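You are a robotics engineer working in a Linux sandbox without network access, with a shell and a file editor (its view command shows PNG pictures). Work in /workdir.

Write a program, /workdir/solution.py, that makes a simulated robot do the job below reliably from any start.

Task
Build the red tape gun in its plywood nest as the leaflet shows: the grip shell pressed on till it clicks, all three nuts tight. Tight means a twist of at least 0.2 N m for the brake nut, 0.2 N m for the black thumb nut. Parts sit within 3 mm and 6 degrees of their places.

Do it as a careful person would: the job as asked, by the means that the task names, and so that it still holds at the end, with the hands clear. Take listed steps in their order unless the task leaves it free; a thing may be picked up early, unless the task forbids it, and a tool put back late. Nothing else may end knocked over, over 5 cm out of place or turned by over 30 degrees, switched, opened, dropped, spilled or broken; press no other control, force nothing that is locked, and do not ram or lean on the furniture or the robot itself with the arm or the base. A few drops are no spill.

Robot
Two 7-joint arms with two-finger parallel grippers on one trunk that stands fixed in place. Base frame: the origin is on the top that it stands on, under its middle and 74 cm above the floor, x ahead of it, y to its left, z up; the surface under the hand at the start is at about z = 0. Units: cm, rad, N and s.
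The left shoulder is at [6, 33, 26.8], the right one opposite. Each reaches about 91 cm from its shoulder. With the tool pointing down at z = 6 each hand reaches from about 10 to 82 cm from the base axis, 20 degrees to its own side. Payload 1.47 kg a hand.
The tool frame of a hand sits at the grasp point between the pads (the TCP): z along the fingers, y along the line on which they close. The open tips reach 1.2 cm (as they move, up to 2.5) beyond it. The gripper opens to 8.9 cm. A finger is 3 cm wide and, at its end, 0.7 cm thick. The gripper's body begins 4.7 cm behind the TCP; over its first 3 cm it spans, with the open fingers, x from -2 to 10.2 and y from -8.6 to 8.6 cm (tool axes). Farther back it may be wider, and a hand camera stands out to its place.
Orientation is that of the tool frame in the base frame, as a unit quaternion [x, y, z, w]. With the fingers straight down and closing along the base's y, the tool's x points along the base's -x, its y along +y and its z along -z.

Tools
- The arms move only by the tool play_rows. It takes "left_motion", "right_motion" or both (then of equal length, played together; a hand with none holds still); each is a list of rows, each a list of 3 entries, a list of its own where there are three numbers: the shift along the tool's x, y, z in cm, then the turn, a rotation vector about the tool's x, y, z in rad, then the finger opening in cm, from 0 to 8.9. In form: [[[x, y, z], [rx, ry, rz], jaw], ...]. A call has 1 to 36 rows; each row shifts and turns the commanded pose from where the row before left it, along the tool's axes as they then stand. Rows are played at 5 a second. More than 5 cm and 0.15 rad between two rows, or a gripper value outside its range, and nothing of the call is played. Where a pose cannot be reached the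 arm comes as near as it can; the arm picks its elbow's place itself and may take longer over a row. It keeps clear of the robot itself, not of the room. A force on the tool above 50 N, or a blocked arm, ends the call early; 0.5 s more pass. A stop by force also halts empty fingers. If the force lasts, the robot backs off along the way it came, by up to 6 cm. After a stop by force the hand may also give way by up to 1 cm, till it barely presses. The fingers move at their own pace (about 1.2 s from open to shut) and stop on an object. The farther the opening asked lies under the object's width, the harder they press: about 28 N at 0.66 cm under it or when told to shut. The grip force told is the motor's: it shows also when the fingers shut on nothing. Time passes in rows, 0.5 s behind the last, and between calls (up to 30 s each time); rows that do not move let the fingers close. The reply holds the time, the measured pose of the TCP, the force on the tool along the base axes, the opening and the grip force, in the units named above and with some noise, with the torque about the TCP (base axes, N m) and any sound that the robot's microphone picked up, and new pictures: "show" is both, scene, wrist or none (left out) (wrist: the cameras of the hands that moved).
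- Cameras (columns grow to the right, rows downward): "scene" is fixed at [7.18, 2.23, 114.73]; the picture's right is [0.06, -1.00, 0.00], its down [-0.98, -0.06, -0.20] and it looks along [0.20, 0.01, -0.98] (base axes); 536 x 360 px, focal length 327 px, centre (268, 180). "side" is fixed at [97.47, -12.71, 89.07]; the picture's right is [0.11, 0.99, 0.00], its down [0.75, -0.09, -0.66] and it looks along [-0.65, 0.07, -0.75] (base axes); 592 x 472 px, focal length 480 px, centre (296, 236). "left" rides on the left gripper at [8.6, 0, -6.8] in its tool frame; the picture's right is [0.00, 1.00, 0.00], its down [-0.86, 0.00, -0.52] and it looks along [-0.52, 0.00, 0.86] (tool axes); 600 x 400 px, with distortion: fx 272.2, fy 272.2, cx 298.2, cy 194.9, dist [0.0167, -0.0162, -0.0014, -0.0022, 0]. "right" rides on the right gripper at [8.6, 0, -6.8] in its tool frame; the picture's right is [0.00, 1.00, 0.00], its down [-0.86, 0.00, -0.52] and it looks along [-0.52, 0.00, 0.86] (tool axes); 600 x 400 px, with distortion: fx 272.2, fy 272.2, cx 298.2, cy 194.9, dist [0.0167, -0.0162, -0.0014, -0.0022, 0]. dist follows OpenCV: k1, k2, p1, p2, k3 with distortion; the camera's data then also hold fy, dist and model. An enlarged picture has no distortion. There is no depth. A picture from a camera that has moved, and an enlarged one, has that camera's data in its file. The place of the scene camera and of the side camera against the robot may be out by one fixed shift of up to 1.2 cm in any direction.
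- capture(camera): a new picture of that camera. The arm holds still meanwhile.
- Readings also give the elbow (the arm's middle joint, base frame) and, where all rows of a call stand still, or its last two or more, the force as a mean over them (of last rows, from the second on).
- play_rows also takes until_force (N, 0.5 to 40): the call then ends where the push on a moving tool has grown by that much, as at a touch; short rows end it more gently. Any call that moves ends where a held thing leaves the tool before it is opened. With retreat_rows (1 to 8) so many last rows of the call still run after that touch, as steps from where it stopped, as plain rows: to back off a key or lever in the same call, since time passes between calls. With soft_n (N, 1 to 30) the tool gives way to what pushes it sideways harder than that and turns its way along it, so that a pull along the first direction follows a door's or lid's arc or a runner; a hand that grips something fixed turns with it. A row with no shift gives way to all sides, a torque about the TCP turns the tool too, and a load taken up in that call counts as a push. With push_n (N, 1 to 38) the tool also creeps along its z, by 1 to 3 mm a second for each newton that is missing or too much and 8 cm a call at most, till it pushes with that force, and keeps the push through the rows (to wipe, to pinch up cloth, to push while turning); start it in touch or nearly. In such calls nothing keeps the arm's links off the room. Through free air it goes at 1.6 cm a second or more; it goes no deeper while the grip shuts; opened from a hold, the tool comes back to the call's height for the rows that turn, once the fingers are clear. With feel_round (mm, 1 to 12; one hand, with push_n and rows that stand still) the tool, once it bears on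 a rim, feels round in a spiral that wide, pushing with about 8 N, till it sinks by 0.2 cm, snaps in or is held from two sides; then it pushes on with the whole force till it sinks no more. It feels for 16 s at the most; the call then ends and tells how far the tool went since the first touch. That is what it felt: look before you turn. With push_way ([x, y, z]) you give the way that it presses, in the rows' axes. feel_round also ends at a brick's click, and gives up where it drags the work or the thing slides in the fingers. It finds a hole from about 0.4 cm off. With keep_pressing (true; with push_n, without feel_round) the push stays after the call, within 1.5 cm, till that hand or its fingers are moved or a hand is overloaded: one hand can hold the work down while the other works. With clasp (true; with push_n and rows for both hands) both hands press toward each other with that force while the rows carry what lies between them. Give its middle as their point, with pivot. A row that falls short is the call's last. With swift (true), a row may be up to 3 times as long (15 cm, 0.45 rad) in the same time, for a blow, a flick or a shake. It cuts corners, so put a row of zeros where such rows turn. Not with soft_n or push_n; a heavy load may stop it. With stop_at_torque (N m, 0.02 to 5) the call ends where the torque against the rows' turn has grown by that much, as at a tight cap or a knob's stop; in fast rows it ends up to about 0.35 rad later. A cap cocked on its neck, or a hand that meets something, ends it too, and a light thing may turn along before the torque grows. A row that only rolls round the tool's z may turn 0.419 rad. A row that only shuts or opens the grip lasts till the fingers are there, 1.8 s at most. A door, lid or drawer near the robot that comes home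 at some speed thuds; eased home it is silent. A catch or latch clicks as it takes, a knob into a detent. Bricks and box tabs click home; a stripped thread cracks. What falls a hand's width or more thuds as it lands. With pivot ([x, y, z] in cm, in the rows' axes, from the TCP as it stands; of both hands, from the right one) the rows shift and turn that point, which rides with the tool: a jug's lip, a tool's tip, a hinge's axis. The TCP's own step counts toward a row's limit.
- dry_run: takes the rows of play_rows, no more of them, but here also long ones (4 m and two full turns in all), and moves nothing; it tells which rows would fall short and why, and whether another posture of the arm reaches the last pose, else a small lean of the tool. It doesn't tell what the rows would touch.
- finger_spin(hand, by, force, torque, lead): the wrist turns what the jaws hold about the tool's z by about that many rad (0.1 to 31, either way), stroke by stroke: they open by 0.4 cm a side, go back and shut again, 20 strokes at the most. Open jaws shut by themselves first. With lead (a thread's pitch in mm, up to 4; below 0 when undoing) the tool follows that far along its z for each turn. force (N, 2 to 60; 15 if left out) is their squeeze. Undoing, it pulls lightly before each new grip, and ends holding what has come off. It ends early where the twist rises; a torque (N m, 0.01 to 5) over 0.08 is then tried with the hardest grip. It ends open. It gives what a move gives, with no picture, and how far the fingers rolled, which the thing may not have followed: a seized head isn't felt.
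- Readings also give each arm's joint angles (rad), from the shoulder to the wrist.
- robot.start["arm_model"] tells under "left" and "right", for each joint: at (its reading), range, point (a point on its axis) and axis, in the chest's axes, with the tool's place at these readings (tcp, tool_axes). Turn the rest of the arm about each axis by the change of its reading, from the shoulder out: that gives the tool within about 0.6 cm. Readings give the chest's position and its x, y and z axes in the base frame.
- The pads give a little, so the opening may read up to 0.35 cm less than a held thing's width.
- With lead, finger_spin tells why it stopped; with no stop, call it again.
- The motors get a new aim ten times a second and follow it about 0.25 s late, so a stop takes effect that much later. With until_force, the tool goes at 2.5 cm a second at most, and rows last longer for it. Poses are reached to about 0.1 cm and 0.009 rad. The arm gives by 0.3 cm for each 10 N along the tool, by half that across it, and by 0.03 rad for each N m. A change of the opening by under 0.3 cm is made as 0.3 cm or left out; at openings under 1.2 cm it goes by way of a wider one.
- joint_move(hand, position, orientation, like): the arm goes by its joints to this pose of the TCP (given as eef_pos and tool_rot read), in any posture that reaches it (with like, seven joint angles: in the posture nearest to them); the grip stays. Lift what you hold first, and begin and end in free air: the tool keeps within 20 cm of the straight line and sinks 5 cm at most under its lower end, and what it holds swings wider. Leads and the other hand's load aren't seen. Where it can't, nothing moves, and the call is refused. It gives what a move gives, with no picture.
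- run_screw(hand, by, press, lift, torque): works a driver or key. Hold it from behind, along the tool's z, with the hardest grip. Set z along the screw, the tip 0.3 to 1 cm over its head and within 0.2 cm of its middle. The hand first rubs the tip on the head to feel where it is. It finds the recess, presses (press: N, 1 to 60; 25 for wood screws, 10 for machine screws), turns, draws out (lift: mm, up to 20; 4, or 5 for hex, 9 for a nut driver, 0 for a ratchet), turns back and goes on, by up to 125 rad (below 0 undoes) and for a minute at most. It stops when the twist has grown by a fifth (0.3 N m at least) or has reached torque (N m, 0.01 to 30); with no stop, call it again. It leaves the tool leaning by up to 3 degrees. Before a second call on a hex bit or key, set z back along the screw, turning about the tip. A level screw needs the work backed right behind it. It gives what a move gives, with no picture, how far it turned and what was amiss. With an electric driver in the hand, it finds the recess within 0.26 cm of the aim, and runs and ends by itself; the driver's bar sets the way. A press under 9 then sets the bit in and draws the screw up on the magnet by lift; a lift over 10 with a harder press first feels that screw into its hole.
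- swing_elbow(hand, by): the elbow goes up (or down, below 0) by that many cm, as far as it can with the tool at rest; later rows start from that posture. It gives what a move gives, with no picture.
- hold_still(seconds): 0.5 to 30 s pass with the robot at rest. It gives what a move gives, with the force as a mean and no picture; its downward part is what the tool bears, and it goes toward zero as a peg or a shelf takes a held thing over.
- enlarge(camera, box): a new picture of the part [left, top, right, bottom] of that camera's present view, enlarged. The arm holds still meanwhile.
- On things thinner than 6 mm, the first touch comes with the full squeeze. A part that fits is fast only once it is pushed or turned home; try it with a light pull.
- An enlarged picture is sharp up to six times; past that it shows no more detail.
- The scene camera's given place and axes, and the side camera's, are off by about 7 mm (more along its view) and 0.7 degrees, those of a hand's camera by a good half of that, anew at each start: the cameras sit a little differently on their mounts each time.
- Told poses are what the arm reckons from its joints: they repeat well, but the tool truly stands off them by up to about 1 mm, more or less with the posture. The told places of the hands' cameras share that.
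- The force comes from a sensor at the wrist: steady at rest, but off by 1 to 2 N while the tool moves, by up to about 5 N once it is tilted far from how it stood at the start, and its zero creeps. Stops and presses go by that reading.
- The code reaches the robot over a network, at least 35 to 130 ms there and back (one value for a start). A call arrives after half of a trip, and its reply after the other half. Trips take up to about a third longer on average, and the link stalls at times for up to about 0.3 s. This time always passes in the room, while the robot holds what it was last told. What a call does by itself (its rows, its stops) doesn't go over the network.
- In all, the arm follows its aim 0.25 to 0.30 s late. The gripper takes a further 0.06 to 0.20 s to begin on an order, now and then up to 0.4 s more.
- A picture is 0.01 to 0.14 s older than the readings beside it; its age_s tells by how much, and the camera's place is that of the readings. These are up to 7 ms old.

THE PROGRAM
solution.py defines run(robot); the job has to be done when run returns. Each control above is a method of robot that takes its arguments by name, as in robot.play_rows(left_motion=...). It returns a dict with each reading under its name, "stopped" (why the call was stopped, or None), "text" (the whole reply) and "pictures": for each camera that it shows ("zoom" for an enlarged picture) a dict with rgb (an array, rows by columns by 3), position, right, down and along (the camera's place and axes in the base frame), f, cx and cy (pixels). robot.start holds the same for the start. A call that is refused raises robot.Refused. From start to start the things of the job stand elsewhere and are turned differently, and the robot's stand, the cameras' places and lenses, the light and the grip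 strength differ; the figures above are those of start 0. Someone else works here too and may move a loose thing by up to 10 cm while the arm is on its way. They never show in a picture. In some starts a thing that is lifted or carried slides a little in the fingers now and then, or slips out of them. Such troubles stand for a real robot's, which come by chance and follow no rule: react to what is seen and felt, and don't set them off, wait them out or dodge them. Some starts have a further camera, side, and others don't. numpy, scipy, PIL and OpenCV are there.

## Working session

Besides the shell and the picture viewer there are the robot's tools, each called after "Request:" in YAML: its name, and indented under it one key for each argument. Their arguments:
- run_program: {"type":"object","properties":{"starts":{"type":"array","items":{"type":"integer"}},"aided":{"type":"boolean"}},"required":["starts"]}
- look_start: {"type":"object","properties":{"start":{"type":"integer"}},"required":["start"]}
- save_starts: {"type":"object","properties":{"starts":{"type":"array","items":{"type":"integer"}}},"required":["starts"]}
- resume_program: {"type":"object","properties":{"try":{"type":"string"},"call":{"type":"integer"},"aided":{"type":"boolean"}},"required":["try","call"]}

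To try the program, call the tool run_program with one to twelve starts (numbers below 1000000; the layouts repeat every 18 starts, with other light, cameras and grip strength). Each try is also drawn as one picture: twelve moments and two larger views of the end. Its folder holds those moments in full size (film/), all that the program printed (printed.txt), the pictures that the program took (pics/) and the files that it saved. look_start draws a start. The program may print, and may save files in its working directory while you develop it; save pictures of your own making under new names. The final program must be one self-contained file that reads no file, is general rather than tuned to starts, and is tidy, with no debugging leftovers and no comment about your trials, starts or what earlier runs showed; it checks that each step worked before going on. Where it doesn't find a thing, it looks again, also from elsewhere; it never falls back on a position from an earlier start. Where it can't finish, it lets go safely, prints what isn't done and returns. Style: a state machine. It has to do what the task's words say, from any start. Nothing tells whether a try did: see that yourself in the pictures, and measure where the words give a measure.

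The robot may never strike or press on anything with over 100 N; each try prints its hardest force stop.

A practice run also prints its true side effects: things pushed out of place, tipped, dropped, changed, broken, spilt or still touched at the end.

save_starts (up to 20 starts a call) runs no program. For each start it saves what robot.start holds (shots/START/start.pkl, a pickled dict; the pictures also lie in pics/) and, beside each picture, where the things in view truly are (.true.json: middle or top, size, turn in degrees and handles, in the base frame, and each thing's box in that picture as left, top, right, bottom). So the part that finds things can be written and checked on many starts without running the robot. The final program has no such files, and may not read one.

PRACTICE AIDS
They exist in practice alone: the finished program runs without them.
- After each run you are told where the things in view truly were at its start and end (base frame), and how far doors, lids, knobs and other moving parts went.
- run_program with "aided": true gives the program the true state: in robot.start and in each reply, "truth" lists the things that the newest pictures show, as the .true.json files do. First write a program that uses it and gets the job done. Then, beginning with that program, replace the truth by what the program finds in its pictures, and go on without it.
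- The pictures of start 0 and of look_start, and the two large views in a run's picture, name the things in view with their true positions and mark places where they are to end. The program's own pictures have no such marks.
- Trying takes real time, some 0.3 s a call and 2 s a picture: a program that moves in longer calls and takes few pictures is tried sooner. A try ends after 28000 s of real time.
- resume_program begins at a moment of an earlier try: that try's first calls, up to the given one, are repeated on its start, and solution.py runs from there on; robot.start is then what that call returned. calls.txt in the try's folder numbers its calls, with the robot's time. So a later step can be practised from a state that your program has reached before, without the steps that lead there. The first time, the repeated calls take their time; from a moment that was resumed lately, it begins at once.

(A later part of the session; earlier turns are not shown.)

```bash
cd /workdir && cat dev/src/50_bench.py dev/src/55_grasp.py
```

```text
# ---------------------------------------------------------------- the bench: known things, and moves among them

CRUISE_HEIGHT, HIGH_HEIGHT, CARRY_CLEARANCE = 18.0, 36.0, SPINDLE_TOP + 1.5
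FOREARM_RADIUS, FOOT_RADIUS = 5.5, 6.4


def robot_stand():
    """The camera pole and the feet of the arms."""
    pole = Kind("pole", Shape(1.0).block(ring((0, 0), 5.3), 0.0, 6.0).block(ring((0, 0), 2.3, 8), 6.0, 60.0))
    foot = Kind("arm foot", Shape(1.0).block(ring((0, 0), FOOT_RADIUS), 0.0, 30.0))
    return [Thing(pole, pose()), Thing(foot, shift(6.0, 33.0)), Thing(foot, shift(6.0, -33.0))]


class Bench:
    def __init__(self, robot):
        self.arms = [Arm(robot, hand) for hand in ("left", "right")]
        self.stand = robot_stand()
        self.things, self.zones = list(self.stand), []
        self.working = None

    @property
    def obstacles(self):
        return self.things + self.zones

    def clearance(self, mover, skip=()):
        """No more than the least gap between a thing and the others."""
        least, back = math.inf, inverse(mover.where)
        for thing in self.obstacles:
            apart = np.linalg.norm(thing.centre - mover.centre) - thing.kind.radius - mover.kind.radius
            if thing not in skip and apart < 2.0:
                relative, own, other = back @ thing.where, mover.kind.shape, thing.kind.shape
                least = min(least, own.gap(place(relative, other.skin)).min(),
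                            other.gap(place(inverse(relative), own.corners)).min())
        return least

    def room(self, arm, tool, opening, skip=()):
        """The least gap between the things and the hand or the forearm, with the tool at this pose."""
        inward = unit(np.r_[arm.shoulder - tool[:2, 3], 0.0])
        wrist = place(tool, (0.0, 0.0, -WRIST_SPAN))
        joints = np.array([place(tool, (0.0, 0.0, -19.0))] + [wrist + span * inward for span in (0, 7, 14)])
        forearm = min((thing.kind.shape.gap(place(inverse(thing.where), joints)).min()
                       for thing in self.obstacles if thing not in self.stand), default=math.inf)
        hand = Thing(gripper(round(opening, 1)), tool)
        return min(forearm - FOREARM_RADIUS, hand.corners[:, 2].min(), self.clearance(hand, (arm.load, *skip)))

    def is_free(self, arm, waypoints):
        for tool in in_steps(waypoints, 3.0, 0.3):
            if self.room(arm, tool, arm.jaw) < 1.0:
                return False
            if arm.load and self.clearance(Thing(arm.load.kind, tool @ arm.hold), (arm.load,)) < 0.8:
                return False
        return True

    def route(self, arm, target, then=()):
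        """Waypoints to target that keep clear of everything and from where the poses then are in reach."""
        ways = [(CRUISE_HEIGHT, None), (CRUISE_HEIGHT, 30.0), (CRUISE_HEIGHT, 42.0), (HIGH_HEIGHT, None)]
        if arm.load:
            ways.insert(0, (CARRY_CLEARANCE + arm.tool[2, 3] - arm.load.corners[:, 2].min(), None))
        for height, inside in ways:
            waypoints = arm.arc(target, height, inside)
            if self.is_free(arm, waypoints[:-1]) and arm.reaches(waypoints + list(then)):
                return waypoints
        return None

    def travel(self, arm, target, then=()):
        """Go to target if there is a way, and from there to the poses then."""
        self.call_on(arm)
        waypoints = self.route(arm, target, then)
        if waypoints is None:
            return False
        arm.way_back = waypoints[-2::-1]
        arm.move(waypoints, step=3.0 if arm.load else 4.5)
        return True

    def park(self, arm):
        """Take an arm high up and out to its own side."""
        for attempt, (radius, bearing) in enumerate(2 * ((44.0, 1.2), (44.0, 0.9), (36.0, 0.6))):
            if attempt == 3 and arm.way_back:
                arm.follow([shift(z=max(0.0, CRUISE_HEIGHT - tool[2, 3])) @ tool for tool in arm.way_back])
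            bearing *= arm.side
            position = arm.shoulder + radius * np.array([math.cos(bearing), math.sin(bearing)])
            waypoints = self.route(arm, pointing_down((*position, HIGH_HEIGHT), bearing - 1.6 * arm.side))
            if waypoints and not arm.follow(waypoints, step=4.5):
                arm.way_back = []
                return arm.raise_elbow()
        raise Trouble(f"the {arm.hand} arm found no way to its rest")

    def call_on(self, arm):
        """Make room for an arm to work."""
        if self.working is not arm:
            self.park(next(other for other in self.arms if other is not arm))
            self.working = arm

    def by_nearness(self, *points):
        """The arms, the one first that has the points in easier reach."""
        def effort(arm):
            radii = [np.linalg.norm(point[:2] - arm.shoulder) for point in points]
            return max(max(radius - 45.0, 2 * (30.0 - radius)) for radius in radii) - 6.0 * (arm is self.working)
        return sorted(self.arms, key=effort)

    def view(self, arm, points):
        """A view of the points from where the arm is."""
        hand = Thing(gripper(round(arm.width, 1), with_camera=False), arm.tool)
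        return View(arm.picture(points), arm.tool @ arm.mount, hand, self.things)

    def look(self, arm, points, height, toward, best_slant=0.38):
        """A view of the points from about the heading toward, with the TCP height above them, or None."""
        middle, options = points.mean(0), []
        marks = np.vstack([points, middle]) + 2.5 * UP
        others = [thing for thing in self.things if thing.kind.radius > 12.0 and thing.kind is not FRAME]
        for slant, aside in itertools.product((0.38, 0.52, 0.66), np.arange(-6, 6) * FULL_TURN / 12):
            way = np.array([math.cos(toward + aside), math.sin(toward + aside), 0.0])
            offset = (height - arm.mount[2, 3]) * math.tan(slant) - arm.mount[0, 3]
            tool = pointing_down(middle + height * UP + offset * way, toward + aside)
            radius, _, _, wind = arm.polar(tool)
            hidden = 1.0 - in_sight(marks, place(tool, arm.mount[:3, 3]), others).mean()
            is_crowded = np.linalg.norm(tool[:2, 3] - arm.shoulder * [1, -1]) < 19.0
            if 14.0 < radius < 76.0 and abs(wind) < 2.9 and not is_crowded:
                stretch = max(0.0, 24.0 - radius, radius - 66.0) / 5
                options.append((abs(aside) + 3 * abs(slant - best_slant) + 3 * hidden + stretch, tool))
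        options = (tool for _, tool in sorted(options, key=lambda option: option[0])
                   if self.room(arm, tool, arm.jaw) > 1.5)
        for tool in itertools.islice(options, 5):
            if self.travel(arm, tool):
                return self.view(arm, points)
        return None

    def look_with_either(self, points, height, toward, best_slant=0.38):
        for arm in self.by_nearness(points.mean(0)):
            view = self.look(arm, points, height, toward, best_slant)
            if view:
                return [view]
        return []

    def free_spots(self, arms, area, radius, near):
        """Spots on the table with room for a thing of this radius, the handiest for all these arms first."""
        xs, ys = (np.arange(low, high, 3.0) for low, high in zip(*area))
        spots = np.array([(x, y, 0.5) for x in xs for y in ys])
        gaps = np.min([thing.kind.shape.gap(place(inverse(thing.where), spots)) for thing in self.obstacles], axis=0)
        costs = np.max([np.abs(np.linalg.norm(spots[:, :2] - arm.shoulder, axis=1) - 42.0) for arm in arms], axis=0)
        costs += 0.3 * np.linalg.norm(spots - near, axis=1) - 2.0 * np.minimum(gaps, radius + 7.0)
        return [spots[index] * [1, 1, 0] for index in np.argsort(costs) if gaps[index] > radius + 2.0]


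# ---------------------------------------------------------------- where the hand takes a part, and where it lets go

SLOPES = ((0.0,), (0.3, -0.3), (0.8, -0.8), (0.6, -0.6), (1.0, -1.0))
STEEPEST = 1.02
RELEASE_PLAY = 0.7
THIN, THIN_MARGIN = 0.5, -0.1
MOST_DROP, MOST_DROP_ON_TABLE = 2.4, 0.5
STANDS, RIGHTS_ITSELF, LIES_ON_SIDE, LIES_ANYHOW = range(4)
HAND_ATTITUDES = np.array([(turn(x=roll) @ turn(y=pitch) @ UPSIDE_DOWN)[:3, :3] for roll in np.linspace(-0.8, 0.8, 17)
                           for pitch in np.linspace(-1.01, 1.01, 35)])


@dataclass
class Pick:
    """A grip, tilted about the pads' line and set aside along their width; hold is the part's pose in the tool."""
    grip: Grip
    tilt: float
    aside: float
    tool: np.ndarray
    hold: np.ndarray

    @property
    def opening(self):
        return min(OPEN, self.grip.width + self.grip.play)

    @property
    def overlap(self):
        """How long a stretch of the part both pads bear on."""
        line = np.outer(np.arange(*self.grip.bearing, 0.02), UP)
        points = place(self.hold @ self.grip.axes, [line + (side * self.grip.stagger, 0, 0) for side in (-0.5, 0.5)])
        behind_tips = fingertip(self.grip.width) - points[..., 2]
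        return 0.02 * ((np.abs(points[..., 0]) < 1.4) & (behind_tips > 0.1) & (behind_tips < 3.6)).sum(1).min()


@dataclass
class Landing:
    """A part's pose at rest, and how far above it the fingers have to let go."""
    where: np.ndarray
    drop: float


def grasp_of(grip, tilt=0.0, aside=0.0):
    """The tool's pose in the part's axes."""
    return grip.axes @ turn(y=tilt) @ shift(aside, 0.0, grip.depth - fingertip(grip.width))


def is_likely_in_reach(arm, tool):
    """Whether the arm can be expected to take a pose; it keeps off its feet as if the fingers were wide open."""
    if math.pi - lean(tool) > STEEPEST or abs(arm.polar(tool)[3]) > 2.85 or arm.discomfort(tool) > 1.0:
        return False
    hand = place(tool, gripper(OPEN).shape.skin)[:, :2]
    return all(np.linalg.norm(hand - arm.shoulder * [1, side], axis=1).min() > FOOT_RADIUS + 0.3 for side in (1, -1))


def least_lift(bench, arm, tool, opening, margin, most, skip=()):
    """How far the hand has to stay above this pose to keep the margin there and on its way up, or None."""
    lift = 0.0
    while lift <= most:
        short = margin - bench.room(arm, backed_off(tool, lift), opening, skip)
        if short <= 0.0:
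            above = (bench.room(arm, backed_off(tool, lift + rise), opening, skip) for rise in (1.0, 2.5, 5.0, 9.0))
            return lift if all(room >= margin for room in above) else None
        lift += max(0.04, short)
    return None


def strain(bench, arm, tool, opening, skip=()):
    """What speaks against a pose of the hand: a wound-up wrist, a hard reach, and things close by."""
    tight = 0.6 - min(0.6, bench.room(arm, backed_off(tool, 0.6), opening, skip))
    return 0.15 * abs(arm.polar(tool)[3]) ** 2 + 3.5 * arm.discomfort(tool) + 6.0 * tight


def plan_pick(bench, arm, part, where, grip, tilt, aside, margin=0.12):
    """The pick of a part at where that is as deep as the things round it allow; None if that is too shallow.

    A thin part needs the tips right down on what it lies on.
    """
    tool = where @ grasp_of(grip, tilt, aside)
    pick = Pick(grip, tilt, aside, tool, inverse(tool) @ where)
    if not is_likely_in_reach(arm, backed_off(tool, 1.0)):
        return None
    if np.ptp(grip.bearing) < THIN:
        margin = THIN_MARGIN
    most = part.corners[:, 2].max() - Thing(gripper(round(grip.width, 1)), tool).corners[:, 2].min()
    for opening, skip in ((pick.opening, ()), (grip.width, (part,))):
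        lift = least_lift(bench, arm, pick.tool, opening, margin, most, skip)
        if lift is None:
            return None
        pick.tool, most = backed_off(pick.tool, lift), most - lift
    pick.hold = inverse(pick.tool) @ where
    return pick if pick.overlap >= min(0.5, 0.5 * np.ptp(grip.bearing)) else None


def picks(bench, arm, part, slopes):
    """The ways in which the arm might take a part with the fingers at one of these slopes, the best first."""
    kind, options = part.kind, []
    poses = [part.where]
    if not kind.period and 0.05 < lean(part.where) < 3.0:
        poses = [part.where @ turn(z=math.atan2(part.where[2, 1], part.where[2, 0]))]
    if kind.two_way:
        poses.append(poses[0] @ shift(*kind.middle) @ turn(x=math.pi) @ shift(*-kind.middle))
        poses = [where for where in poses if lean(where) < 2.2]
    for where, grip in itertools.product(poses, kind.grips):
        ups = (where @ grip.axes)[2, :3]
        if abs(ups[1]) > 0.55:
            continue
        for slope, share in itertools.product(slopes, (0.0, 0.5, -0.5, 1.0, -1.0) if grip.slack else (0.0,)):
            pick = plan_pick(bench, arm, part, where, grip, math.atan2(-ups[0], -ups[2]) + slope, share * grip.slack)
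            if pick:
                cost = strain(bench, arm, pick.tool, pick.opening, (part,)) + 0.3 * grip.width + 3 * abs(ups[1])
                cost += 1.5 * abs(pick.aside) + 0.3 * np.linalg.norm((grip.axes[:3, 3] - kind.middle)[:2])
                options.append((cost - 2.0 * min(1.5, pick.overlap), pick))
    return [pick for _, pick in sorted(options, key=lambda option: option[0])]


def landings(bench, arm, part, grip, hold, rests, most_drop):
    """The rests in which the arm might leave a part that it holds in this way, the best first."""
    opening, options = min(OPEN, grip.width + RELEASE_PLAY), []
    for where in rests:
        tool = where @ inverse(hold)
        if is_likely_in_reach(arm, tool):
            drop = least_lift(bench, arm, tool, opening, 0.17, most_drop, (part,))
            if drop is not None:
                cost = drop + strain(bench, arm, backed_off(tool, drop), opening, (part,))
                options.append((cost, Landing(where, drop)))
    return [landing for _, landing in sorted(options, key=lambda option: option[0])]


def turned_alike(kind, where):
    """The poses that look like this one."""
    period = kind.period if kind.period > 1.0 else FULL_TURN / 24
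    return [where @ turn(z=angle) for angle in np.arange(0.0, FULL_TURN - 0.01, period)]


def table_rest(kind, grip, hold):
    """The best way to leave a part that is held in this way on the table: its grade, and the pose at the origin."""
    attitudes = np.array([np.eye(3), *(HAND_ATTITUDES @ hold[:3, :3])])
    ups = attitudes[:, 2]
    leans = np.arccos(np.clip(ups[:, 2], -1.0, 1.0))
    further = unit(ups * [1, 1, 0]) * np.sin(leans + 0.4)[:, None] + np.outer(np.cos(leans + 0.4), UP)
    heights, further_heights = (((kind.middle - kind.shape.corners) @ way.T).max(0) for way in (ups, further))
    hand = Thing(gripper(round(min(OPEN, grip.width + RELEASE_PLAY), 1)), inverse(hold))
    drops = np.maximum(0.0, 0.2 - heights - ((hand.corners - kind.middle) @ ups.T).min(0))
    grades = np.select([leans < 0.01, (leans < 1.25) & (further_heights > heights), np.abs(leans - math.pi / 2) < 0.3],
                       [STANDS, RIGHTS_ITSELF, LIES_ON_SIDE], LIES_ANYHOW)
    is_awkward = (drops > MOST_DROP_ON_TABLE) | (-ups @ hold[2, :3] < math.cos(STEEPEST))
    best = np.argmin(100 * is_awkward + 20 * grades + heights + drops)
    return grades[best], kind.resting(attitudes[best])
```

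```bash
cd /workdir && cat dev/src/60_finder.py
```

```text
# ---------------------------------------------------------------- finding things on the bench

IN_POCKET = (0.1, 0.1, 0.02, 0.002, 0.002, 0.008)
SURE, LIKELY, CONFIRMED = 0.55, 0.22, 0.78
SEARCH_ORDER = (PLATE, ROLL, HUB, WIPER, PAD, BRAKE_NUT, WASHER, THUMB_NUT, THUMB_NUT, SHELL, SLEEVE, SLEEVE,
                ROLLER, GUIDE, SPRING)


def patch(centre, half_x, half_y):
    return at_height(rectangle(-half_x, half_x, -half_y, half_y) + centre[:2], 0.0)


class Finder:
    def __init__(self, bench):
        self.bench = bench
        self.frame = self.nest = self.board = None
        self.loose, self.rounds = [], 0

    @property
    def area(self):
        """Two corners of the part of the table that belongs to this job."""
        middle = self.frame.centre[1]
        return (-6.0, middle - SIDEWAYS), (70.0, middle + SIDEWAYS)

    def add(self, kind, where):
        self.bench.things.append(Thing(kind, where))
        return self.bench.things[-1]

    def find_frame(self, attempt):
        for middle, toward in ((10.0, math.pi), (-25.0, math.pi), (45.0, math.pi), (10.0, 0.0)):
            views = self.bench.look_with_either(patch(np.array([32.0, middle]), 18.0, 42.0), 42.0,
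                                                toward + 0.6 * attempt)
            trials = []
            for seed in seeds_for(FRAME, views, ((0.0, -80.0), (70.0, 80.0)), 5):
                _, where = best_pose(FRAME, shift(-5.5, -1.5), views, seed, 4.0, 0.5)
                trials.append(fit(FRAME, where, views, (1, 1, 0.02, 0.002, 0.002, 0.05), (0.5, 0.3, 0.2, 0.12)))
            where, score = max(trials, key=lambda trial: trial[1], default=(None, 0.0))
            if score > 0.38:
                self.frame, self.nest = self.add(FRAME, where), self.add(NEST, where)
                self.bench.zones.append(Thing(NEXT_BENCH, shift(*self.frame.centre[:2])))
                return
        raise Trouble("the red frame was not found")

    def follow_frame(self, views):
        """Keep up with the frame as it slides in its pocket."""
        last = self.frame.where
        where, score = fit(FRAME, shift(*last[:2, 3]) @ turn(z=heading(last)), views, IN_POCKET, (0.12, 0.07, 0.04))
        if score > 0.2:
            self.frame.where = where

    def calibrate(self, arm, attempt):
        """Learn from the frame how the camera really sits on the hand."""
        stations = ((math.pi, 24.0, 0.38), (math.pi / 2, 26.0, 0.66), (0.0, 17.0, 0.38), (-math.pi / 2, 26.0, 0.66),
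                    (math.pi, 13.0, 0.52))
        looks = (self.bench.look(arm, self.frame.corners, height, toward + 0.6 * attempt, slant)
                 for toward, height, slant in stations)
        views = list(filter(None, looks))
        if len(views) < 3:
            raise Trouble(f"the {arm.hand} camera got too few views of the frame")
        mount, where, score = calibrate(views, self.frame.where, arm.mount)
        if score < 0.4:
            raise Trouble(f"the {arm.hand} camera's views of the frame do not agree")
        arm.mount, arm.calibrated = mount, True
        self.frame.where = self.nest.where = shift(*where[:2, 3]) @ turn(z=heading(where))

    def survey(self):
        """Views of the whole area, each spot from two sides; every further round takes other sides."""
        cells = []
        for across, (ahead, toward) in itertools.product((-32.0, 0.0, 32.0), ((8, 0.0), (32, math.pi), (56, math.pi))):
            centre = np.array([ahead, self.frame.centre[1] + across])
            outward = math.copysign(1.0, across + 1.0)
            second = {8: -outward, 32: 0.0, 56: 2.0 * outward}[ahead]
            arm = self.bench.by_nearness(np.maximum(centre, (20.0, -math.inf)))[0]
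            cells += [(arm is not self.bench.working, arm, centre, side + 1.3 * self.rounds)
                      for side in (toward, second)]
        self.rounds += 1
        views = []
        for _, first, centre, toward in sorted(cells, key=lambda cell: cell[0]):
            arms = sorted(self.bench.arms, key=lambda arm: arm is not first)
            tries = (self.bench.look(arm, patch(centre, 13.0, 17.0), 32.0, toward) for arm in arms)
            views += itertools.islice(filter(None, tries), 1)
        return views

    def find_fixtures(self, views):
        """The leaflet and the peg board, which the arms have to keep clear of."""
        trials, rest = [], LEAFLET.resting(ON_SIDE)
        for across in (-12.0, 0.0, 12.0):
            seed = place(self.frame.where, (30.0, 6.8 + across, 0.0))
            yaws = heading(self.frame.where) + np.arange(-0.3, 0.31, 0.04)
            _, where = best_pose(LEAFLET, rest, views, seed, 8.0, 0.7, yaws)
            trials.append(fit(LEAFLET, where, views, (1, 1, 0.05, 0.01, 0.01, 0.05), (0.8, 0.5, 0.3, 0.2, 0.1)))
        leaflet, leaflet_score = max(trials, key=lambda trial: trial[1])
        if leaflet_score < 0.4:
            raise Trouble("the leaflet was not found")
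        leaflet = self.add(LEAFLET, leaflet)
        trials = []
        for seed in seeds_for(BOARD, views, self.area, 4):
            near = [view for view in views if view.contains(view.project(seed), -50)]
            _, where = best_pose(BOARD, BOARD.resting(), near, seed, 5.0, 0.7)
            trials += [fit(BOARD, where @ turn(z=angle), near, STANDING, (0.6, 0.4, 0.2, 0.1, 0.07))
                       for angle in (0.0, math.pi)]
        board, board_score = max(trials, key=lambda trial: trial[1], default=(None, 0.0))
        if board_score < 0.4:
            self.bench.things.remove(leaflet)
            raise Trouble("the peg board was not found")
        self.board = self.add(BOARD, board)

    def rests_at(self, kind, seed, attitudes):
        """The ways in which a kind can rest near seed: on the table, on a board or on what it is supplied on."""
        floors = {0.0, kind.perch}
        for thing, top in ((self.board, BOARD_TOP), (self.nest, NEST_TOP)):
            gap = thing.kind.shape.gap(place(inverse(thing.where), [seed + 0.5 * UP]))[0]
            if gap < 2.0:
                floors.add(top)
        return [kind.resting(attitude, floor) for floor in sorted(floors) for attitude in attitudes]

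    def is_vacant(self, kind, where):
        """Whether a thing's middle would be outside all known things; a peg may stand in its hole."""
        middle = place(where, [kind.middle])
        return all(thing.kind.shape.gap(place(inverse(thing.where), middle))[0] > -0.25 * (thing is self.board)
                   for thing in self.bench.things)

    def match(self, kind, views, seed, attitudes):
        score, where = find_at(kind, views, seed, self.rests_at(kind, seed, attitudes))
        return (score, where) if score > 0.0 and self.is_vacant(kind, where) else (0.0, None)

    def confirm(self, kind, middle):
        """The score and the pose of a thing near middle, after a close look from several sides."""
        points, views = middle + np.vstack([np.eye(3), -np.eye(3)]) * (kind.radius + 1.5), []
        for toward in (math.pi, 1.0, -1.0):
            views += self.bench.look_with_either(points, 15.0, toward, 0.52)
        return self.identify(kind, middle, views)

    def identify(self, kind, middle, views):
        """The best fit of a kind in any attitude; an upright one is preferred if it is nearly as good."""
        trials = [self.match(kind, views, middle * [1, 1, 0], [attitude]) for attitude in (UPRIGHT, *kind.attitudes)]
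        trials = sorted((trial for trial in trials if trial[0] > 0.0), key=lambda trial: -trial[0])
        for score, where in [fit_leaning(kind, where, views) for _, where in trials[:3]]:
            if lean(where) > 0.05 and self.is_vacant(kind, where) and has_its_colour(kind, where, views):
                trials.append((score, where))
        return max(trials, key=lambda trial: trial[0] * (1.0 if lean(trial[1]) < 0.05 else 0.92), default=(0.0, None))

    def candidates(self, kind, views, area):
        """Scores and poses of what might be a thing of the kind: upright, lying, and then anything that shows."""
        pedestals = itertools.product((-8.3, 8.3), (-5.9, 5.9)) if kind in (PAD, WASHER) else ()
        seeds = seeds_for(kind, views, area, 10)
        upright = [place(self.board.where, (x, y, 0.0)) for x, y in pedestals] + seeds
        for attitudes, spots in (((UPRIGHT,), upright), (kind.attitudes, seeds[:4])):
            trials = []
            for spot in spots:
                trials.append(self.match(kind, views, spot, attitudes))
                if trials[-1][0] > SURE:
                    yield trials.pop()
            yield from sorted((trial for trial in trials if trial[0] > LIKELY), key=lambda trial: -trial[0])[:3]
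        yield from ((0.0, shift(*seed) @ kind.resting()) for seed in seeds[:2])

    def search(self, kind, views, area, is_disturbed=False):
        """The pose of one more part of a kind, or None; what is doubtful or has been disturbed gets a close look."""
        checked = []
        for score, where in self.candidates(kind, views, area):
            middle = place(where, kind.middle)
            if score > SURE and lean(where) < 0.05 and not is_disturbed:
                return where
            if all(np.linalg.norm((middle - other)[:2]) > 1.5 for other in checked):
                checked.append(middle)
                score, where = self.confirm(kind, middle)
                if score > CONFIRMED * kind.clarity:
                    return where
        return None

    def missing(self):
        """The kinds of the parts that have not been found yet."""
        known = [thing.kind for thing in self.bench.things]
        return [kind for index, kind in enumerate(SEARCH_ORDER)
                if SEARCH_ORDER[:index].count(kind) >= known.count(kind)]

    def add_part(self, kind, where):
        self.loose.append(self.add(kind, where))
        if kind is PLATE and where[2, 3] > 0.5:
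            self.add(PLATE_REST, shift(z=-PLATE.perch) @ where)
        return self.loose[-1]

    def take_stock(self):
        """Survey the area for the fixtures and for all parts that are still missing."""
        views = self.survey()
        if not self.board:
            self.find_fixtures(views)
        for kind in self.missing():
            where = self.search(kind, views, self.area)
            if where is not None:
                self.add_part(kind, where)

    def find_again(self, part):
        """Find a part that is not where it was: round about there, or else anywhere; false if it does not show."""
        self.bench.things.remove(part)
        try:
            views = []
            for toward in (math.pi, 1.0, -1.0):
                views += self.bench.look_with_either(patch(part.centre, 14.0, 14.0), 26.0, toward)
            where = self.search(part.kind, views, (part.centre[:2] - 15.0, part.centre[:2] + 15.0), True)
            if where is None:
                where = self.search(part.kind, self.survey(), self.area, True)
        finally:
            self.bench.things.append(part)
        if where is not None:
            part.where = where
        return where is not None
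```

```bash
cd /workdir && cat dev/src/10_geom.py dev/src/20_frame.py
```

```text
import functools
import itertools
import math
from dataclasses import dataclass

import cv2
import numpy as np
from scipy.optimize import least_squares
from scipy.spatial.transform import Rotation

UP = np.array([0.0, 0.0, 1.0])
FULL_TURN = 2 * math.pi


# ---------------------------------------------------------------- poses (4 x 4 matrices, cm)

def pose(rotation=None, position=(0.0, 0.0, 0.0)):
    result = np.eye(4)
    if rotation is not None:
        result[:3, :3] = rotation
    result[:3, 3] = position
    return result


def shift(x=0.0, y=0.0, z=0.0):
    return pose(None, (x, y, z))


def turn(x=0.0, y=0.0, z=0.0):
    return pose(cv2.Rodrigues(np.array([x, y, z], float))[0])


def twist(values):
    """The pose of three shifts and a rotation vector."""
    return shift(*values[:3]) @ turn(*values[3:6])


def inverse(a):
    return pose(a[:3, :3].T, -a[:3, :3].T @ a[:3, 3])


def place(a, points):
    return np.asarray(points, float) @ a[:3, :3].T + a[:3, 3]


def rotation_between(a, b):
    """The rotation vector from pose a to pose b, in a's axes."""
    return Rotation.from_matrix(a[:3, :3].T @ b[:3, :3]).as_rotvec()


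def angle_between(a, b):
    return float(np.linalg.norm(rotation_between(a, b)))


def distance(a, b):
    return float(np.linalg.norm(a[:3, 3] - b[:3, 3]))


def blend(a, b, share):
    turned = a @ turn(*(share * rotation_between(a, b)))
    return pose(turned[:3, :3], (1 - share) * a[:3, 3] + share * b[:3, 3])


def in_steps(waypoints, step, swing):
    """The poses after the first waypoint, at most step and swing apart."""
    poses = []
    for a, b in zip(waypoints, waypoints[1:]):
        count = math.ceil(max(distance(a, b) / step, angle_between(a, b) / swing, 1e-6))
        poses += [blend(a, b, (index + 1) / count) for index in range(count)]
    return poses


def heading(a):
    return math.atan2(a[1, 0], a[0, 0])


def wrap(angle):
    return (angle + math.pi) % FULL_TURN - math.pi


def lean(a):
    """How far a pose's z is off the vertical."""
    return math.acos(min(1.0, max(-1.0, a[2, 2])))


def unit(vectors):
    vectors = np.asarray(vectors, float)
    return vectors / np.maximum(np.linalg.norm(vectors, axis=-1, keepdims=True), 1e-9)


def ring(centre, radius, count=16):
    angles = np.arange(count) * FULL_TURN / count
    return np.asarray(centre, float) + radius * np.c_[np.cos(angles), np.sin(angles)]


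def rectangle(x0, x1, y0, y1):
    return np.array([[x0, y0], [x1, y0], [x1, y1], [x0, y1]], float)


def stadium(half_span, radius, count=7):
    """The outline round two circles at y = +-half_span."""
    angles = np.linspace(0, math.pi, count)
    end = np.c_[radius * np.cos(angles), half_span + radius * np.sin(angles)]
    return np.vstack([end, -end])


def strip(a, b, width):
    """The outline of a wall from a to b."""
    a, b = np.asarray(a, float), np.asarray(b, float)
    side = unit([a[1] - b[1], b[0] - a[0]]) * width / 2
    return np.array([a - side, b - side, b + side, a + side])


def at_height(outline, z):
    return np.c_[outline, np.full(len(outline), z)]


# ---------------------------------------------------------------- shapes

class Shape:
    """A rigid thing: edges that a camera can see, and convex blocks that hide and collide."""

    def __init__(self, spacing=0.25):
        self.spacing = spacing
        self.points = np.zeros((0, 3))
        self.tangents = np.zeros((0, 3))
        self.red = np.zeros(0, bool)
        self.rod_points = np.zeros((0, 4))
        self.planes = np.zeros((0, 1, 4))
        self.hulls = []
        self.corners = np.zeros((0, 3))
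        self.skin = np.zeros((0, 3))

    def _add_edge(self, points, tangents):
        self.points = np.vstack([self.points, points])
        self.tangents = np.vstack([self.tangents, unit(tangents)])
        self.red = np.r_[self.red, np.zeros(len(points), bool)]
        return self

    def mark_red(self):
        """The edges so far run anticlockwise round a red face."""
        self.red[:] = True
        return self

    def _steps(self, length, least=1):
        count = max(least, round(length / self.spacing))
        return (np.arange(count) + 0.5) / count

    def line(self, a, b):
        a, b = np.asarray(a, float), np.asarray(b, float)
        steps = self._steps(np.linalg.norm(b - a))[:, None]
        return self._add_edge(a + steps * (b - a), np.tile(b - a, (len(steps), 1)))

    def path(self, outline, z, closed=True):
        corners = at_height(outline, z)
        for a, b in list(zip(corners, np.roll(corners, -1, 0)))[:None if closed else -1]:
            self.line(a, b)
        return self

    def circle(self, centre, radius, z, start=0.0, sweep=FULL_TURN):
        angles = start + sweep * self._steps(radius * sweep, round(2 * sweep))
        outward = np.c_[np.cos(angles), np.sin(angles)]
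        return self._add_edge(at_height(np.asarray(centre) + radius * outward, z),
                              at_height(outward[:, ::-1] * [-1, 1], 0.0))

    def rod(self, centre, radius, z0, z1):
        """The two sides of an upright cylinder, whose places depend on the viewer."""
        heights = z0 + (z1 - z0) * self._steps((z1 - z0) / 1.5)
        rows = [[*centre, z, side * radius] for z in heights for side in (-1, 1)]
        self.rod_points = np.vstack([self.rod_points, rows])
        return self

    def block(self, outline, z0, z1):
        """An upright convex prism; the outline runs anticlockwise."""
        outline = np.asarray(outline, float)
        normals = unit((np.roll(outline, -1, 0) - outline)[:, ::-1] * [1, -1])
        sides = np.c_[normals, np.zeros(len(outline)), -(normals * outline).sum(1)]
        planes = np.vstack([sides, [0, 0, 1, -z1], [0, 0, -1, z0]])
        faces = max(len(planes), self.planes.shape[1])
        self.planes = np.array([np.resize(block, (faces, 4)) for block in (*self.planes, planes)])
        bottom, top = at_height(outline, z0), at_height(outline, z1)
        self.hulls.append(np.vstack([bottom, top]))
        self.corners = np.vstack(self.hulls)
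        for a, b in (*zip(top, bottom), *zip(top, np.roll(top, 1, 0))):
            count = math.ceil(np.linalg.norm(b - a) / max(0.8, 2 * self.spacing))
            self.skin = np.vstack([self.skin, np.linspace(a, b, count, endpoint=False)])
        return self

    def cylinder(self, centre, radius, z0, z1):
        self.circle(centre, radius, z0).circle(centre, radius, z1).rod(centre, radius, z0, z1)
        return self.block(ring(centre, radius), z0, z1)

    def inside(self):
        """Some points spread through the blocks."""
        points = np.random.default_rng(0).uniform(self.corners.min(0), self.corners.max(0), (3000, 3))
        return points[self.gap(points) < -0.02][:80]

    def edges(self, eye):
        """Edge points, tangents and red marks for a viewer at eye, hidden ones included."""
        axis, radius = self.rod_points[:, :3], self.rod_points[:, 3:]
        toward = (eye - axis) * [1, 1, 0]
        sine = np.clip(radius / np.maximum(np.linalg.norm(toward, axis=1, keepdims=True), 1e-6), -1, 1)
        toward = unit(toward)
        sides = axis + radius * (sine * toward + np.sqrt(1 - sine ** 2) * np.cross(UP, toward))
        return (np.vstack([self.points, sides]), np.vstack([self.tangents, np.tile(UP, (len(sides), 1))]),
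                np.r_[self.red, np.zeros(len(sides), bool)])

    def hides(self, points, eye, margin=-0.015):
        """Which points lie behind one of the blocks, grown by margin, as seen from eye."""
        normals, offsets = self.planes[..., :3], self.planes[..., 3:] - margin
        near = normals @ points.T + offsets
        change = near - (normals @ eye)[..., None] - offsets
        share = near / np.where(np.abs(change) < 1e-9, 1e-9, change)
        enter = np.where(change > -1e-9, share, 0.0).max(1)
        leave = np.where(change > -1e-9, 1.0, share).min(1)
        return (np.maximum(enter, 0.0) < np.minimum(leave, 1.0)).any(0)

    def gap(self, points):
        """For each point, no more than its distance from the blocks; negative inside."""
        return (self.planes[..., :3] @ points.T + self.planes[..., 3:]).max(1).min(0)


# ---------------------------------------------------------------- the frame and its nest
# The frame's axes: the origin is on the table under the spindle, y runs along the grip, z is up.

FRAME_TOP = 1.2
NEST_TOP = 1.4
NEST_OUTLINE = rectangle(-4.97, 14.78, -8.88, 20.25)
GRIP_MIDDLE, GRIP_TOP, STUD_SPAN = (1.2, 12.5), 2.6, 3.3
SPINDLE, SPINDLE_TOP = (0.0, 0.0), 9.0
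POSTS, POST_TOP = ((6.4, 6.2), (8.2, -3.6)), 7.9
ROLLER_PIN, ROLLER_PIN_TOP = (9.2, 1.2), 7.0
GUIDE_PINS, WIPER_PINS, THIN_PIN_TOP = ((8.4, 4.6), (10.6, 3.8)), ((10.8, -1.4), (11.4, -3.0)), 5.2
FRAME_OUTLINE = np.array([
    [2.09, -1.62], [6.33, -2.4], [6.86, -2.72], [7.22, -4.11], [7.64, -4.55], [8.26, -4.7], [11.69, -4.06],
    [12.26, -3.68], [12.51, -3.08], [11.7, 3.85], [11.52, 4.35], [11.01, 4.82], [7.46, 6.85], [6.81, 7.31],
    [3.02, 8.26]])


def frame_shape():
    shape = Shape(0.2)
    shape.path(FRAME_OUTLINE, FRAME_TOP, closed=False).line((-0.07, 7.09, FRAME_TOP), (-0.8, 2.53, FRAME_TOP))
    shape.circle(SPINDLE, 2.57, FRAME_TOP, 1.95, 3.55).mark_red()
    for a, b in zip(FRAME_OUTLINE[:-1], FRAME_OUTLINE[1:]):
        beside = 0.3 * unit([b[1] - a[1], a[0] - b[0]])
        shape.block(strip(a + beside, b + beside, 0.36), 1.0, NEST_TOP)
    shape.path(stadium(4.13, 1.57, 13) + GRIP_MIDDLE, GRIP_TOP)
    shape.block(stadium(4.1, 1.6) + GRIP_MIDDLE, FRAME_TOP, GRIP_TOP)
    for along in (-STUD_SPAN, STUD_SPAN):
        stud = np.add(GRIP_MIDDLE, (0, along))
        shape.circle(stud, 0.29, 3.48).block(ring(stud, 0.35, 8), GRIP_TOP, 3.4)
    pins = [(SPINDLE, 0.4, SPINDLE_TOP), (ROLLER_PIN, 0.3, ROLLER_PIN_TOP)]
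    pins += [(post, 0.3, POST_TOP) for post in POSTS]
    pins += [(pin, 0.2, THIN_PIN_TOP) for pin in GUIDE_PINS + WIPER_PINS]
    for centre, radius, top in pins:
        shape.circle(centre, radius - 0.1, top).rod(centre, radius, FRAME_TOP + 0.2, top - 0.3)
        shape.block(ring(centre, radius, 8), FRAME_TOP, top - 0.1)
    return shape


def nest_shape():
    shape = Shape(0.5).path(NEST_OUTLINE, NEST_TOP - 0.02)
    for screw in ((9.0, -7.59), (-3.68, -7.59), (-3.68, 18.94)):
        shape.circle(screw, 0.39, NEST_TOP + 0.07)
    return shape.block(NEST_OUTLINE, 0.0, FRAME_TOP - 0.1)
```

```bash
cd /workdir && cat dev/src/25_parts.py
```

```text
# ---------------------------------------------------------------- the parts
# A part's origin is the middle of its (first) hole on its underside; z is up when it is fitted.

UPRIGHT, ON_SIDE, UPSIDE_DOWN = pose(), turn(x=math.pi / 2), turn(x=math.pi)


@dataclass(eq=False)
class Grip:
    """A way to pinch a part: the tool's axes at the point between the pads, and how far the tips go past it.

    The pads bear on the stretch bearing of the z of these axes, at places stagger apart along x, and may sit
    up to slack off. play is how much wider the fingers come. A grip that is not exact only serves to move the part.
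    """
    axes: np.ndarray
    width: float
    depth: float
    bearing: tuple
    stagger: float = 0.0
    slack: float = 1.0
    play: float = 1.2
    exact: bool = True


@dataclass
class Colour:
    """Bounds of the hue, the saturation, the brightness, and the share of a thing that has this colour."""
    hue: tuple = (-9.0, 9.0)
    saturation: tuple = (-1.0, 9.0)
    brightness: tuple = (-9.0, 9.0)
    share: tuple = (0.4, 1.0)

    def likeness(self, view):
        result = 1.0
        for tint, (low, high) in zip(view.tints, (self.hue, self.saturation, self.brightness)):
            result = result * np.clip(0.5 + np.minimum(tint - low, high - tint) / 0.15, 0.0, 1.0)
        return result


RED = Colour((-0.8, -0.25), (0.3, 9.0))
GREEN = Colour((0.8, 2.4), (0.18, 9.0))
BLUE = Colour((2.8, 3.9), (0.15, 9.0), share=(0.1, 1.0))
YELLOW = Colour((0.2, 0.55), (0.75, 9.0), share=(0.62, 1.0))
BRASS_CORE = Colour((0.2, 0.55), (0.7, 9.0), share=(0.04, 0.6))
WOOD = Colour((-0.05, 0.3), (0.33, 0.75))
CREAM = Colour((-0.15, 0.45), (0.05, 0.33), share=(0.3, 1.0))
ANY_COLOUR = Colour()
BLACK = Colour(saturation=(-1.0, 0.3), brightness=(-9.0, -0.2))


@dataclass(eq=False)
class Kind:
    """A kind of thing.

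    It looks the same after a turn by period about its z (0: after any turn), and upside down if two_way.
    perch is the height of the rest it is supplied on; attitudes are the ways in which it can lie, if not upright.
    clarity is the score that a right fit in a close view usually gets.
    """
    name: str
    shape: Shape
    colour: Colour = None
    period: float = FULL_TURN
    grips: tuple = ()
    two_way: bool = False
    perch: float = 0.0
    attitudes: tuple = ()
    clarity: float = 0.6

    def __post_init__(self):
        low, high = self.shape.corners.min(0), self.shape.corners.max(0)
        self.middle = (low + high) / 2
        self.radius = float(np.linalg.norm(self.shape.corners - self.middle, axis=1).max())

    def resting(self, attitude=UPRIGHT, floor=0.0):
        """The pose in this attitude with the middle over the origin and the foot on the floor."""
        where = pose(attitude[:3, :3]) @ shift(*-self.middle)
        return shift(z=floor - place(where, self.shape.corners)[:, 2].min()) @ where


@dataclass(eq=False)
class Thing:
    kind: Kind
    where: np.ndarray

    @property
    def centre(self):
        return place(self.where, self.kind.middle)

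    @property
    def corners(self):
        return place(self.where, self.kind.shape.corners)


def grip_on(spot, across, width, heights, **more):
    """A grip from above; heights are the two ends of the side that it bears on, and where the tips go."""
    low, high, tips = heights
    across, middle = unit([*across, 0.0]), (max(low, tips) + high) / 2
    axes = pose(np.c_[np.cross(UP, across), across, -UP], (*spot, middle))
    return Grip(axes, width, middle - tips, (middle - high, middle - low), **more)


def grips_round(width, heights, offset=0.0, **more):
    """Grips from every side of a round part, offset from its axis where they take its wall."""
    return tuple(grip_on(offset * way, way, width, heights, **more) for way in ring((0, 0), 1.0, 24))


def grips_across(spot, way, width, heights, **more):
    return tuple(grip_on(spot, side * np.array(way), width, heights, **more) for side in (1, -1))


def grips_by_ends(radius, height, spot=(0.0, 0.0)):
    """Grips on the top and the underside of a part that lies on its side."""
    return tuple(Grip(shift(*spot, height / 2) @ side, height, radius, (-radius, radius), exact=False)
                 for side in (ON_SIDE, inverse(ON_SIDE)))


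def tube_kind(name, colour, radius, hole, height, grips, **more):
    shape = Shape(min(0.2, radius / 4)).cylinder((0, 0), radius, 0.0, height)
    shape.circle((0, 0), hole, height).circle((0, 0), hole, 0.0)
    if more.get("attitudes"):
        grips += grips_by_ends(radius, height)
    return Kind(name, shape, colour, 0.0, grips, two_way=True, **more)


def nut_kind(name, colour, hole):
    outward = ring((0, 0), 1.0, 72)
    lobes = 0.07 * np.cos(np.arange(72) * FULL_TURN / 6)[:, None] * outward
    shape = Shape(0.12).path(1.19 * outward + lobes, 1.5).path(1.25 * outward + lobes, 0.34)
    shape.block(ring((0, 0), 1.17), 0.34, 1.48).block(ring((0, 0), 0.75, 8), 0.0, 0.34)
    shape.circle((0, 0), 0.75, 1.5).circle((0, 0), hole, 1.5)
    shape.circle((0, 0), 0.75, 0.0).circle((0, 0), hole, 0.0)
    grips = grips_round(2.58, (0.34, 1.5, 0.25)) + grips_by_ends(0.75, 1.5)
    return Kind(name, shape, colour, FULL_TURN / 12, grips, attitudes=(ON_SIDE, UPSIDE_DOWN))


def blade_kind(name, colour, span, bend, tip):
    """Two tubes, span apart and joined by a web, with a bent tail on the second."""
    height, shape = 5.0, Shape(0.15)
    for centre in ((0, 0), (span, 0)):
        shape.cylinder(centre, 0.55, 0.0, height).circle(centre, 0.25, height).circle(centre, 0.25, 0.0)
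    root = np.array([span, 0]) + 0.53 * unit(np.subtract(bend, (span, 0)))
    for wall in (strip((0.53, 0), (span - 0.53, 0), 0.25), strip(root, bend, 0.17), strip(bend, tip, 0.17)):
        shape.block(wall, 0.0, height)
        for z in (0.0, height):
            shape.path(wall[:2], z, closed=False).path(wall[2:], z, closed=False)
    shape.rod(tip, 0.085, 0.0, height)
    grips = grips_across((span / 2, 0), (0, 1), 1.1, (0.0, height, 3.0), slack=1.35 - span / 2)
    for angle in np.arange(-3, 4) * 0.2:
        ways = turn(z=angle)[:2, :2]
        along, aside = tip @ ways
        if abs(aside) < 1.8:
            grips += grips_across(ways @ ((along - 0.47) / 2, aside / 2), ways[:, 0], along + 0.63, (0.0, height, 2.2),
                                  stagger=aside, exact=False)
    grips += grips_by_ends(0.55, height, (span / 2, 0))
    on_tail = ON_SIDE @ turn(z=max(0.0, -math.atan2(tip[1] + 0.47, tip[0])))
    return Kind(name, shape, colour, FULL_TURN, grips, attitudes=(on_tail, inverse(ON_SIDE), UPSIDE_DOWN))


def shell_kind():
    top, foot, body = (stadium(4.1, *more)[::-1, ::-1] for more in ((1.56, 13), (1.7, 13), (1.66,)))
    shape = Shape(0.25).path(top, 1.75).path(foot, 0.05).block(body, 0.05, 1.7)
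    shape.circle((STUD_SPAN, 0), 0.4, 0.0).circle((-STUD_SPAN, 0), 0.4, 0.0)
    grips = ()
    for spot in ((0.0, 0.0), (2.0, 0.0), (-2.0, 0.0), (3.7, 0.0), (-3.7, 0.0)):
        grips += grips_across(spot, (0, 1), 3.4, (0.0, 1.6, 0.4), exact=abs(spot[0]) < 3.0)
        grips += grips_by_ends(1.5, 1.75, spot)
    return Kind("grip shell", shape, BLACK, math.pi, grips, attitudes=(UPSIDE_DOWN, ON_SIDE), clarity=0.42)


def plate_kind():
    outline = np.array([
        [-3.01, 6.06], [-3.37, 5.92], [-3.68, 5.64], [-3.85, 5.28], [-3.87, 4.76], [-3.45, 2.45], [-2.92, 1.43],
        [-2.52, 0.12], [-2.4, -1.31], [-2.52, -2.5], [-2.11, -4.8], [-1.95, -5.34], [-1.55, -5.74], [-1.2, -5.87],
        [-0.79, -5.88], [2.39, -5.28], [2.69, -5.17], [3.01, -4.94], [3.26, -4.59], [3.32, -3.97], [2.56, 2.55],
        [2.38, 3.12], [1.91, 3.59], [-2.47, 6.04], [-2.68, 6.08]])
    shape = Shape(0.2).path(outline, 0.3)
    for hole, radius in ((POSTS[0], 0.36), (POSTS[1], 0.36), (ROLLER_PIN, 0.39)):
        shape.circle(np.subtract(hole, ROLLER_PIN), radius, 0.3)
    shape.block(outline[[0, 3, 5, 6, 20, 22]], 0.0, 0.28).block(outline[[6, 8, 11, 14, 17, 19, 20]], 0.0, 0.28)
    grips = grips_across((0.2, -0.3), (0.993, 0.116), 5.4, (0.0, 0.3, -0.35), slack=0.0)
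    grips += grips_across((0.275, -2.17), (0.993, 0.116), 5.6, (0.0, 0.3, -0.35), exact=False)
    return Kind("side plate", shape, RED, FULL_TURN, grips, perch=1.2, attitudes=(UPSIDE_DOWN,))


def hub_kind():
    shape = Shape(0.25).circle((0, 0), 4.3, 0.15).block(ring((0, 0), 4.3), 0.0, 0.13)
    shape.cylinder((0, 0), 3.66, 0.15, 2.95).circle((0, 0), 3.52, 2.95)
    shape.circle((0, 0), 1.1, 4.0).circle((0, 0), 0.45, 4.0).rod((0, 0), 1.1, 3.0, 4.0)
    shape.block(ring((0, 0), 1.1), 2.95, 4.0)
    shape.circle((0, 0), 0.45, 0.0)
    grips = grips_round(2.2, (3.0, 4.0, 3.15), slack=0.0) + grips_round(7.32, (0.15, 2.95, 1.6), slack=0.0)
    grips += tuple(Grip(turn(z=spin), 8.6, 1.5, (0.0, 0.15), exact=False) for spin in np.arange(24) * FULL_TURN / 24)
    return Kind("tape hub", shape, BLACK, 0.0, grips, attitudes=(turn(x=2.9), turn(x=1.79)), clarity=0.42)


def roll_kind():
    height, outer, inner = 4.8, ring((0, 0), 4.6), ring((0, 0), 3.87)
    shape = Shape(0.3).rod((0, 0), 4.6, 0.0, height)
    for radius in (4.6, 4.01, 3.8):
        shape.circle((0, 0), radius, height).circle((0, 0), radius, 0.0)
    for index in range(len(outer)):
        shape.block([inner[index - 1], outer[index - 1], outer[index], inner[index]], 0.0, height)
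    grips = grips_round(1.11, (0.0, height, 3.3), offset=4.05, slack=0.0) + grips_by_ends(4.6, height)
    return Kind("tape roll", shape, BLUE, 0.0, grips, two_way=True, attitudes=(ON_SIDE,))


def board_kind():
    outline = rectangle(-11.75, 11.75, -9.5, 9.5)
    shape = Shape(0.4).path(outline, BOARD_TOP).block(outline, 0.0, BOARD_TOP - 0.02)
    for peg in ((8.7, 6.5), (8.7, 0.5), (8.7, -5.95), (-0.3, 6.0), (1.2, -1.45), (-8.3, 0.1)):
        shape.block(ring(peg, 0.22, 6), BOARD_TOP, 2.4)
    for pedestal, radius, rim in (((-8.3, 6.0), 1.2, 1.8), ((-8.3, -5.75), 0.8, 1.1)):
        shape.block(ring(pedestal, radius, 8), BOARD_TOP, 1.75).circle(pedestal, rim, 2.2)
    return Kind("peg board", shape, WOOD, math.pi)


def plate_rest_kind():
    shape = Shape(0.4).block(rectangle(-0.4, 0.4, -2.55, 2.55), 0.0, 1.15)
    for bar in (rectangle(-3.9, 3.9, 2.55, 3.3), rectangle(-3.9, 3.9, -3.3, -2.55)):
        shape.block(bar, 0.0, 1.15)
    return Kind("plate rest", shape)


def leaflet_kind():
    """The leaflet on its stand; its own y is up and its z runs along its foot."""
    foot, top, half = (0.0, 0.1), (13.9, 26.3), 21.0
    corners = [(*foot, -half), (*foot, half), (*top, half), (*top, -half)]
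    shape = Shape(0.8).block([(0.05, 0.0), (19.3, 0.0), (14.0, 26.3)], -half, half)
    for a, b in zip(corners, corners[1:] + corners[:1]):
        shape.line(a, b)
    return Kind("leaflet", shape)


def next_bench_kind():
    """The space to keep out of on the right of this job's area, from the frame's middle: the next job stands there."""
    shape = Shape(1.0).block(rectangle(-14.0, 6.0, -100.0, -SIDEWAYS - 1.0), 0.0, 8.5)
    return Kind("next bench", shape.block(rectangle(12.0, 34.0, -100.0, -SIDEWAYS - 9.0), 0.0, 27.0))


SIDEWAYS = 49.0
LYING = (ON_SIDE, turn(x=1.19))
BOARD_TOP = 1.0
SHELL = shell_kind()
WIPER = blade_kind("tape wiper", GREEN, 1.709, (3.73, -0.24), (6.17, 0.04))
GUIDE = blade_kind("tape guide", ANY_COLOUR, 2.341, (3.39, -0.76), (3.91, -1.73))
ROLLER = tube_kind("rubber roller", ANY_COLOUR, 1.4, 0.35, 5.0, grips_round(2.8, (0.0, 5.0, 3.0), play=1.0),
                   attitudes=LYING)
SLEEVE = tube_kind("spacer sleeve", CREAM, 0.65, 0.35, 5.2, grips_round(1.3, (0.0, 5.2, 3.2)), attitudes=LYING)
PLATE = plate_kind()
THUMB_NUT = nut_kind("black thumb nut", BRASS_CORE, 0.33)
PAD = tube_kind("brake pad", CREAM, 1.8, 0.45, 0.4, grips_round(3.6, (0.0, 0.4, -0.2)), perch=1.8)
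HUB = hub_kind()
ROLL = roll_kind()
SPRING = tube_kind("brake spring", ANY_COLOUR, 0.68, 0.52, 1.2, grips_round(1.36, (0.0, 1.2, 0.2)),
                   attitudes=(ON_SIDE,), clarity=0.55)
WASHER = tube_kind("brass washer", YELLOW, 1.1, 0.45, 0.4, grips_round(2.2, (0.0, 0.4, -0.2)), perch=1.8)
BRAKE_NUT = nut_kind("brake nut", YELLOW, 0.43)
FRAME = Kind("frame", frame_shape(), RED)
NEST = Kind("nest", nest_shape())
BOARD = board_kind()
PLATE_REST = plate_rest_kind()
LEAFLET = leaflet_kind()
NEXT_BENCH = next_bench_kind()
```

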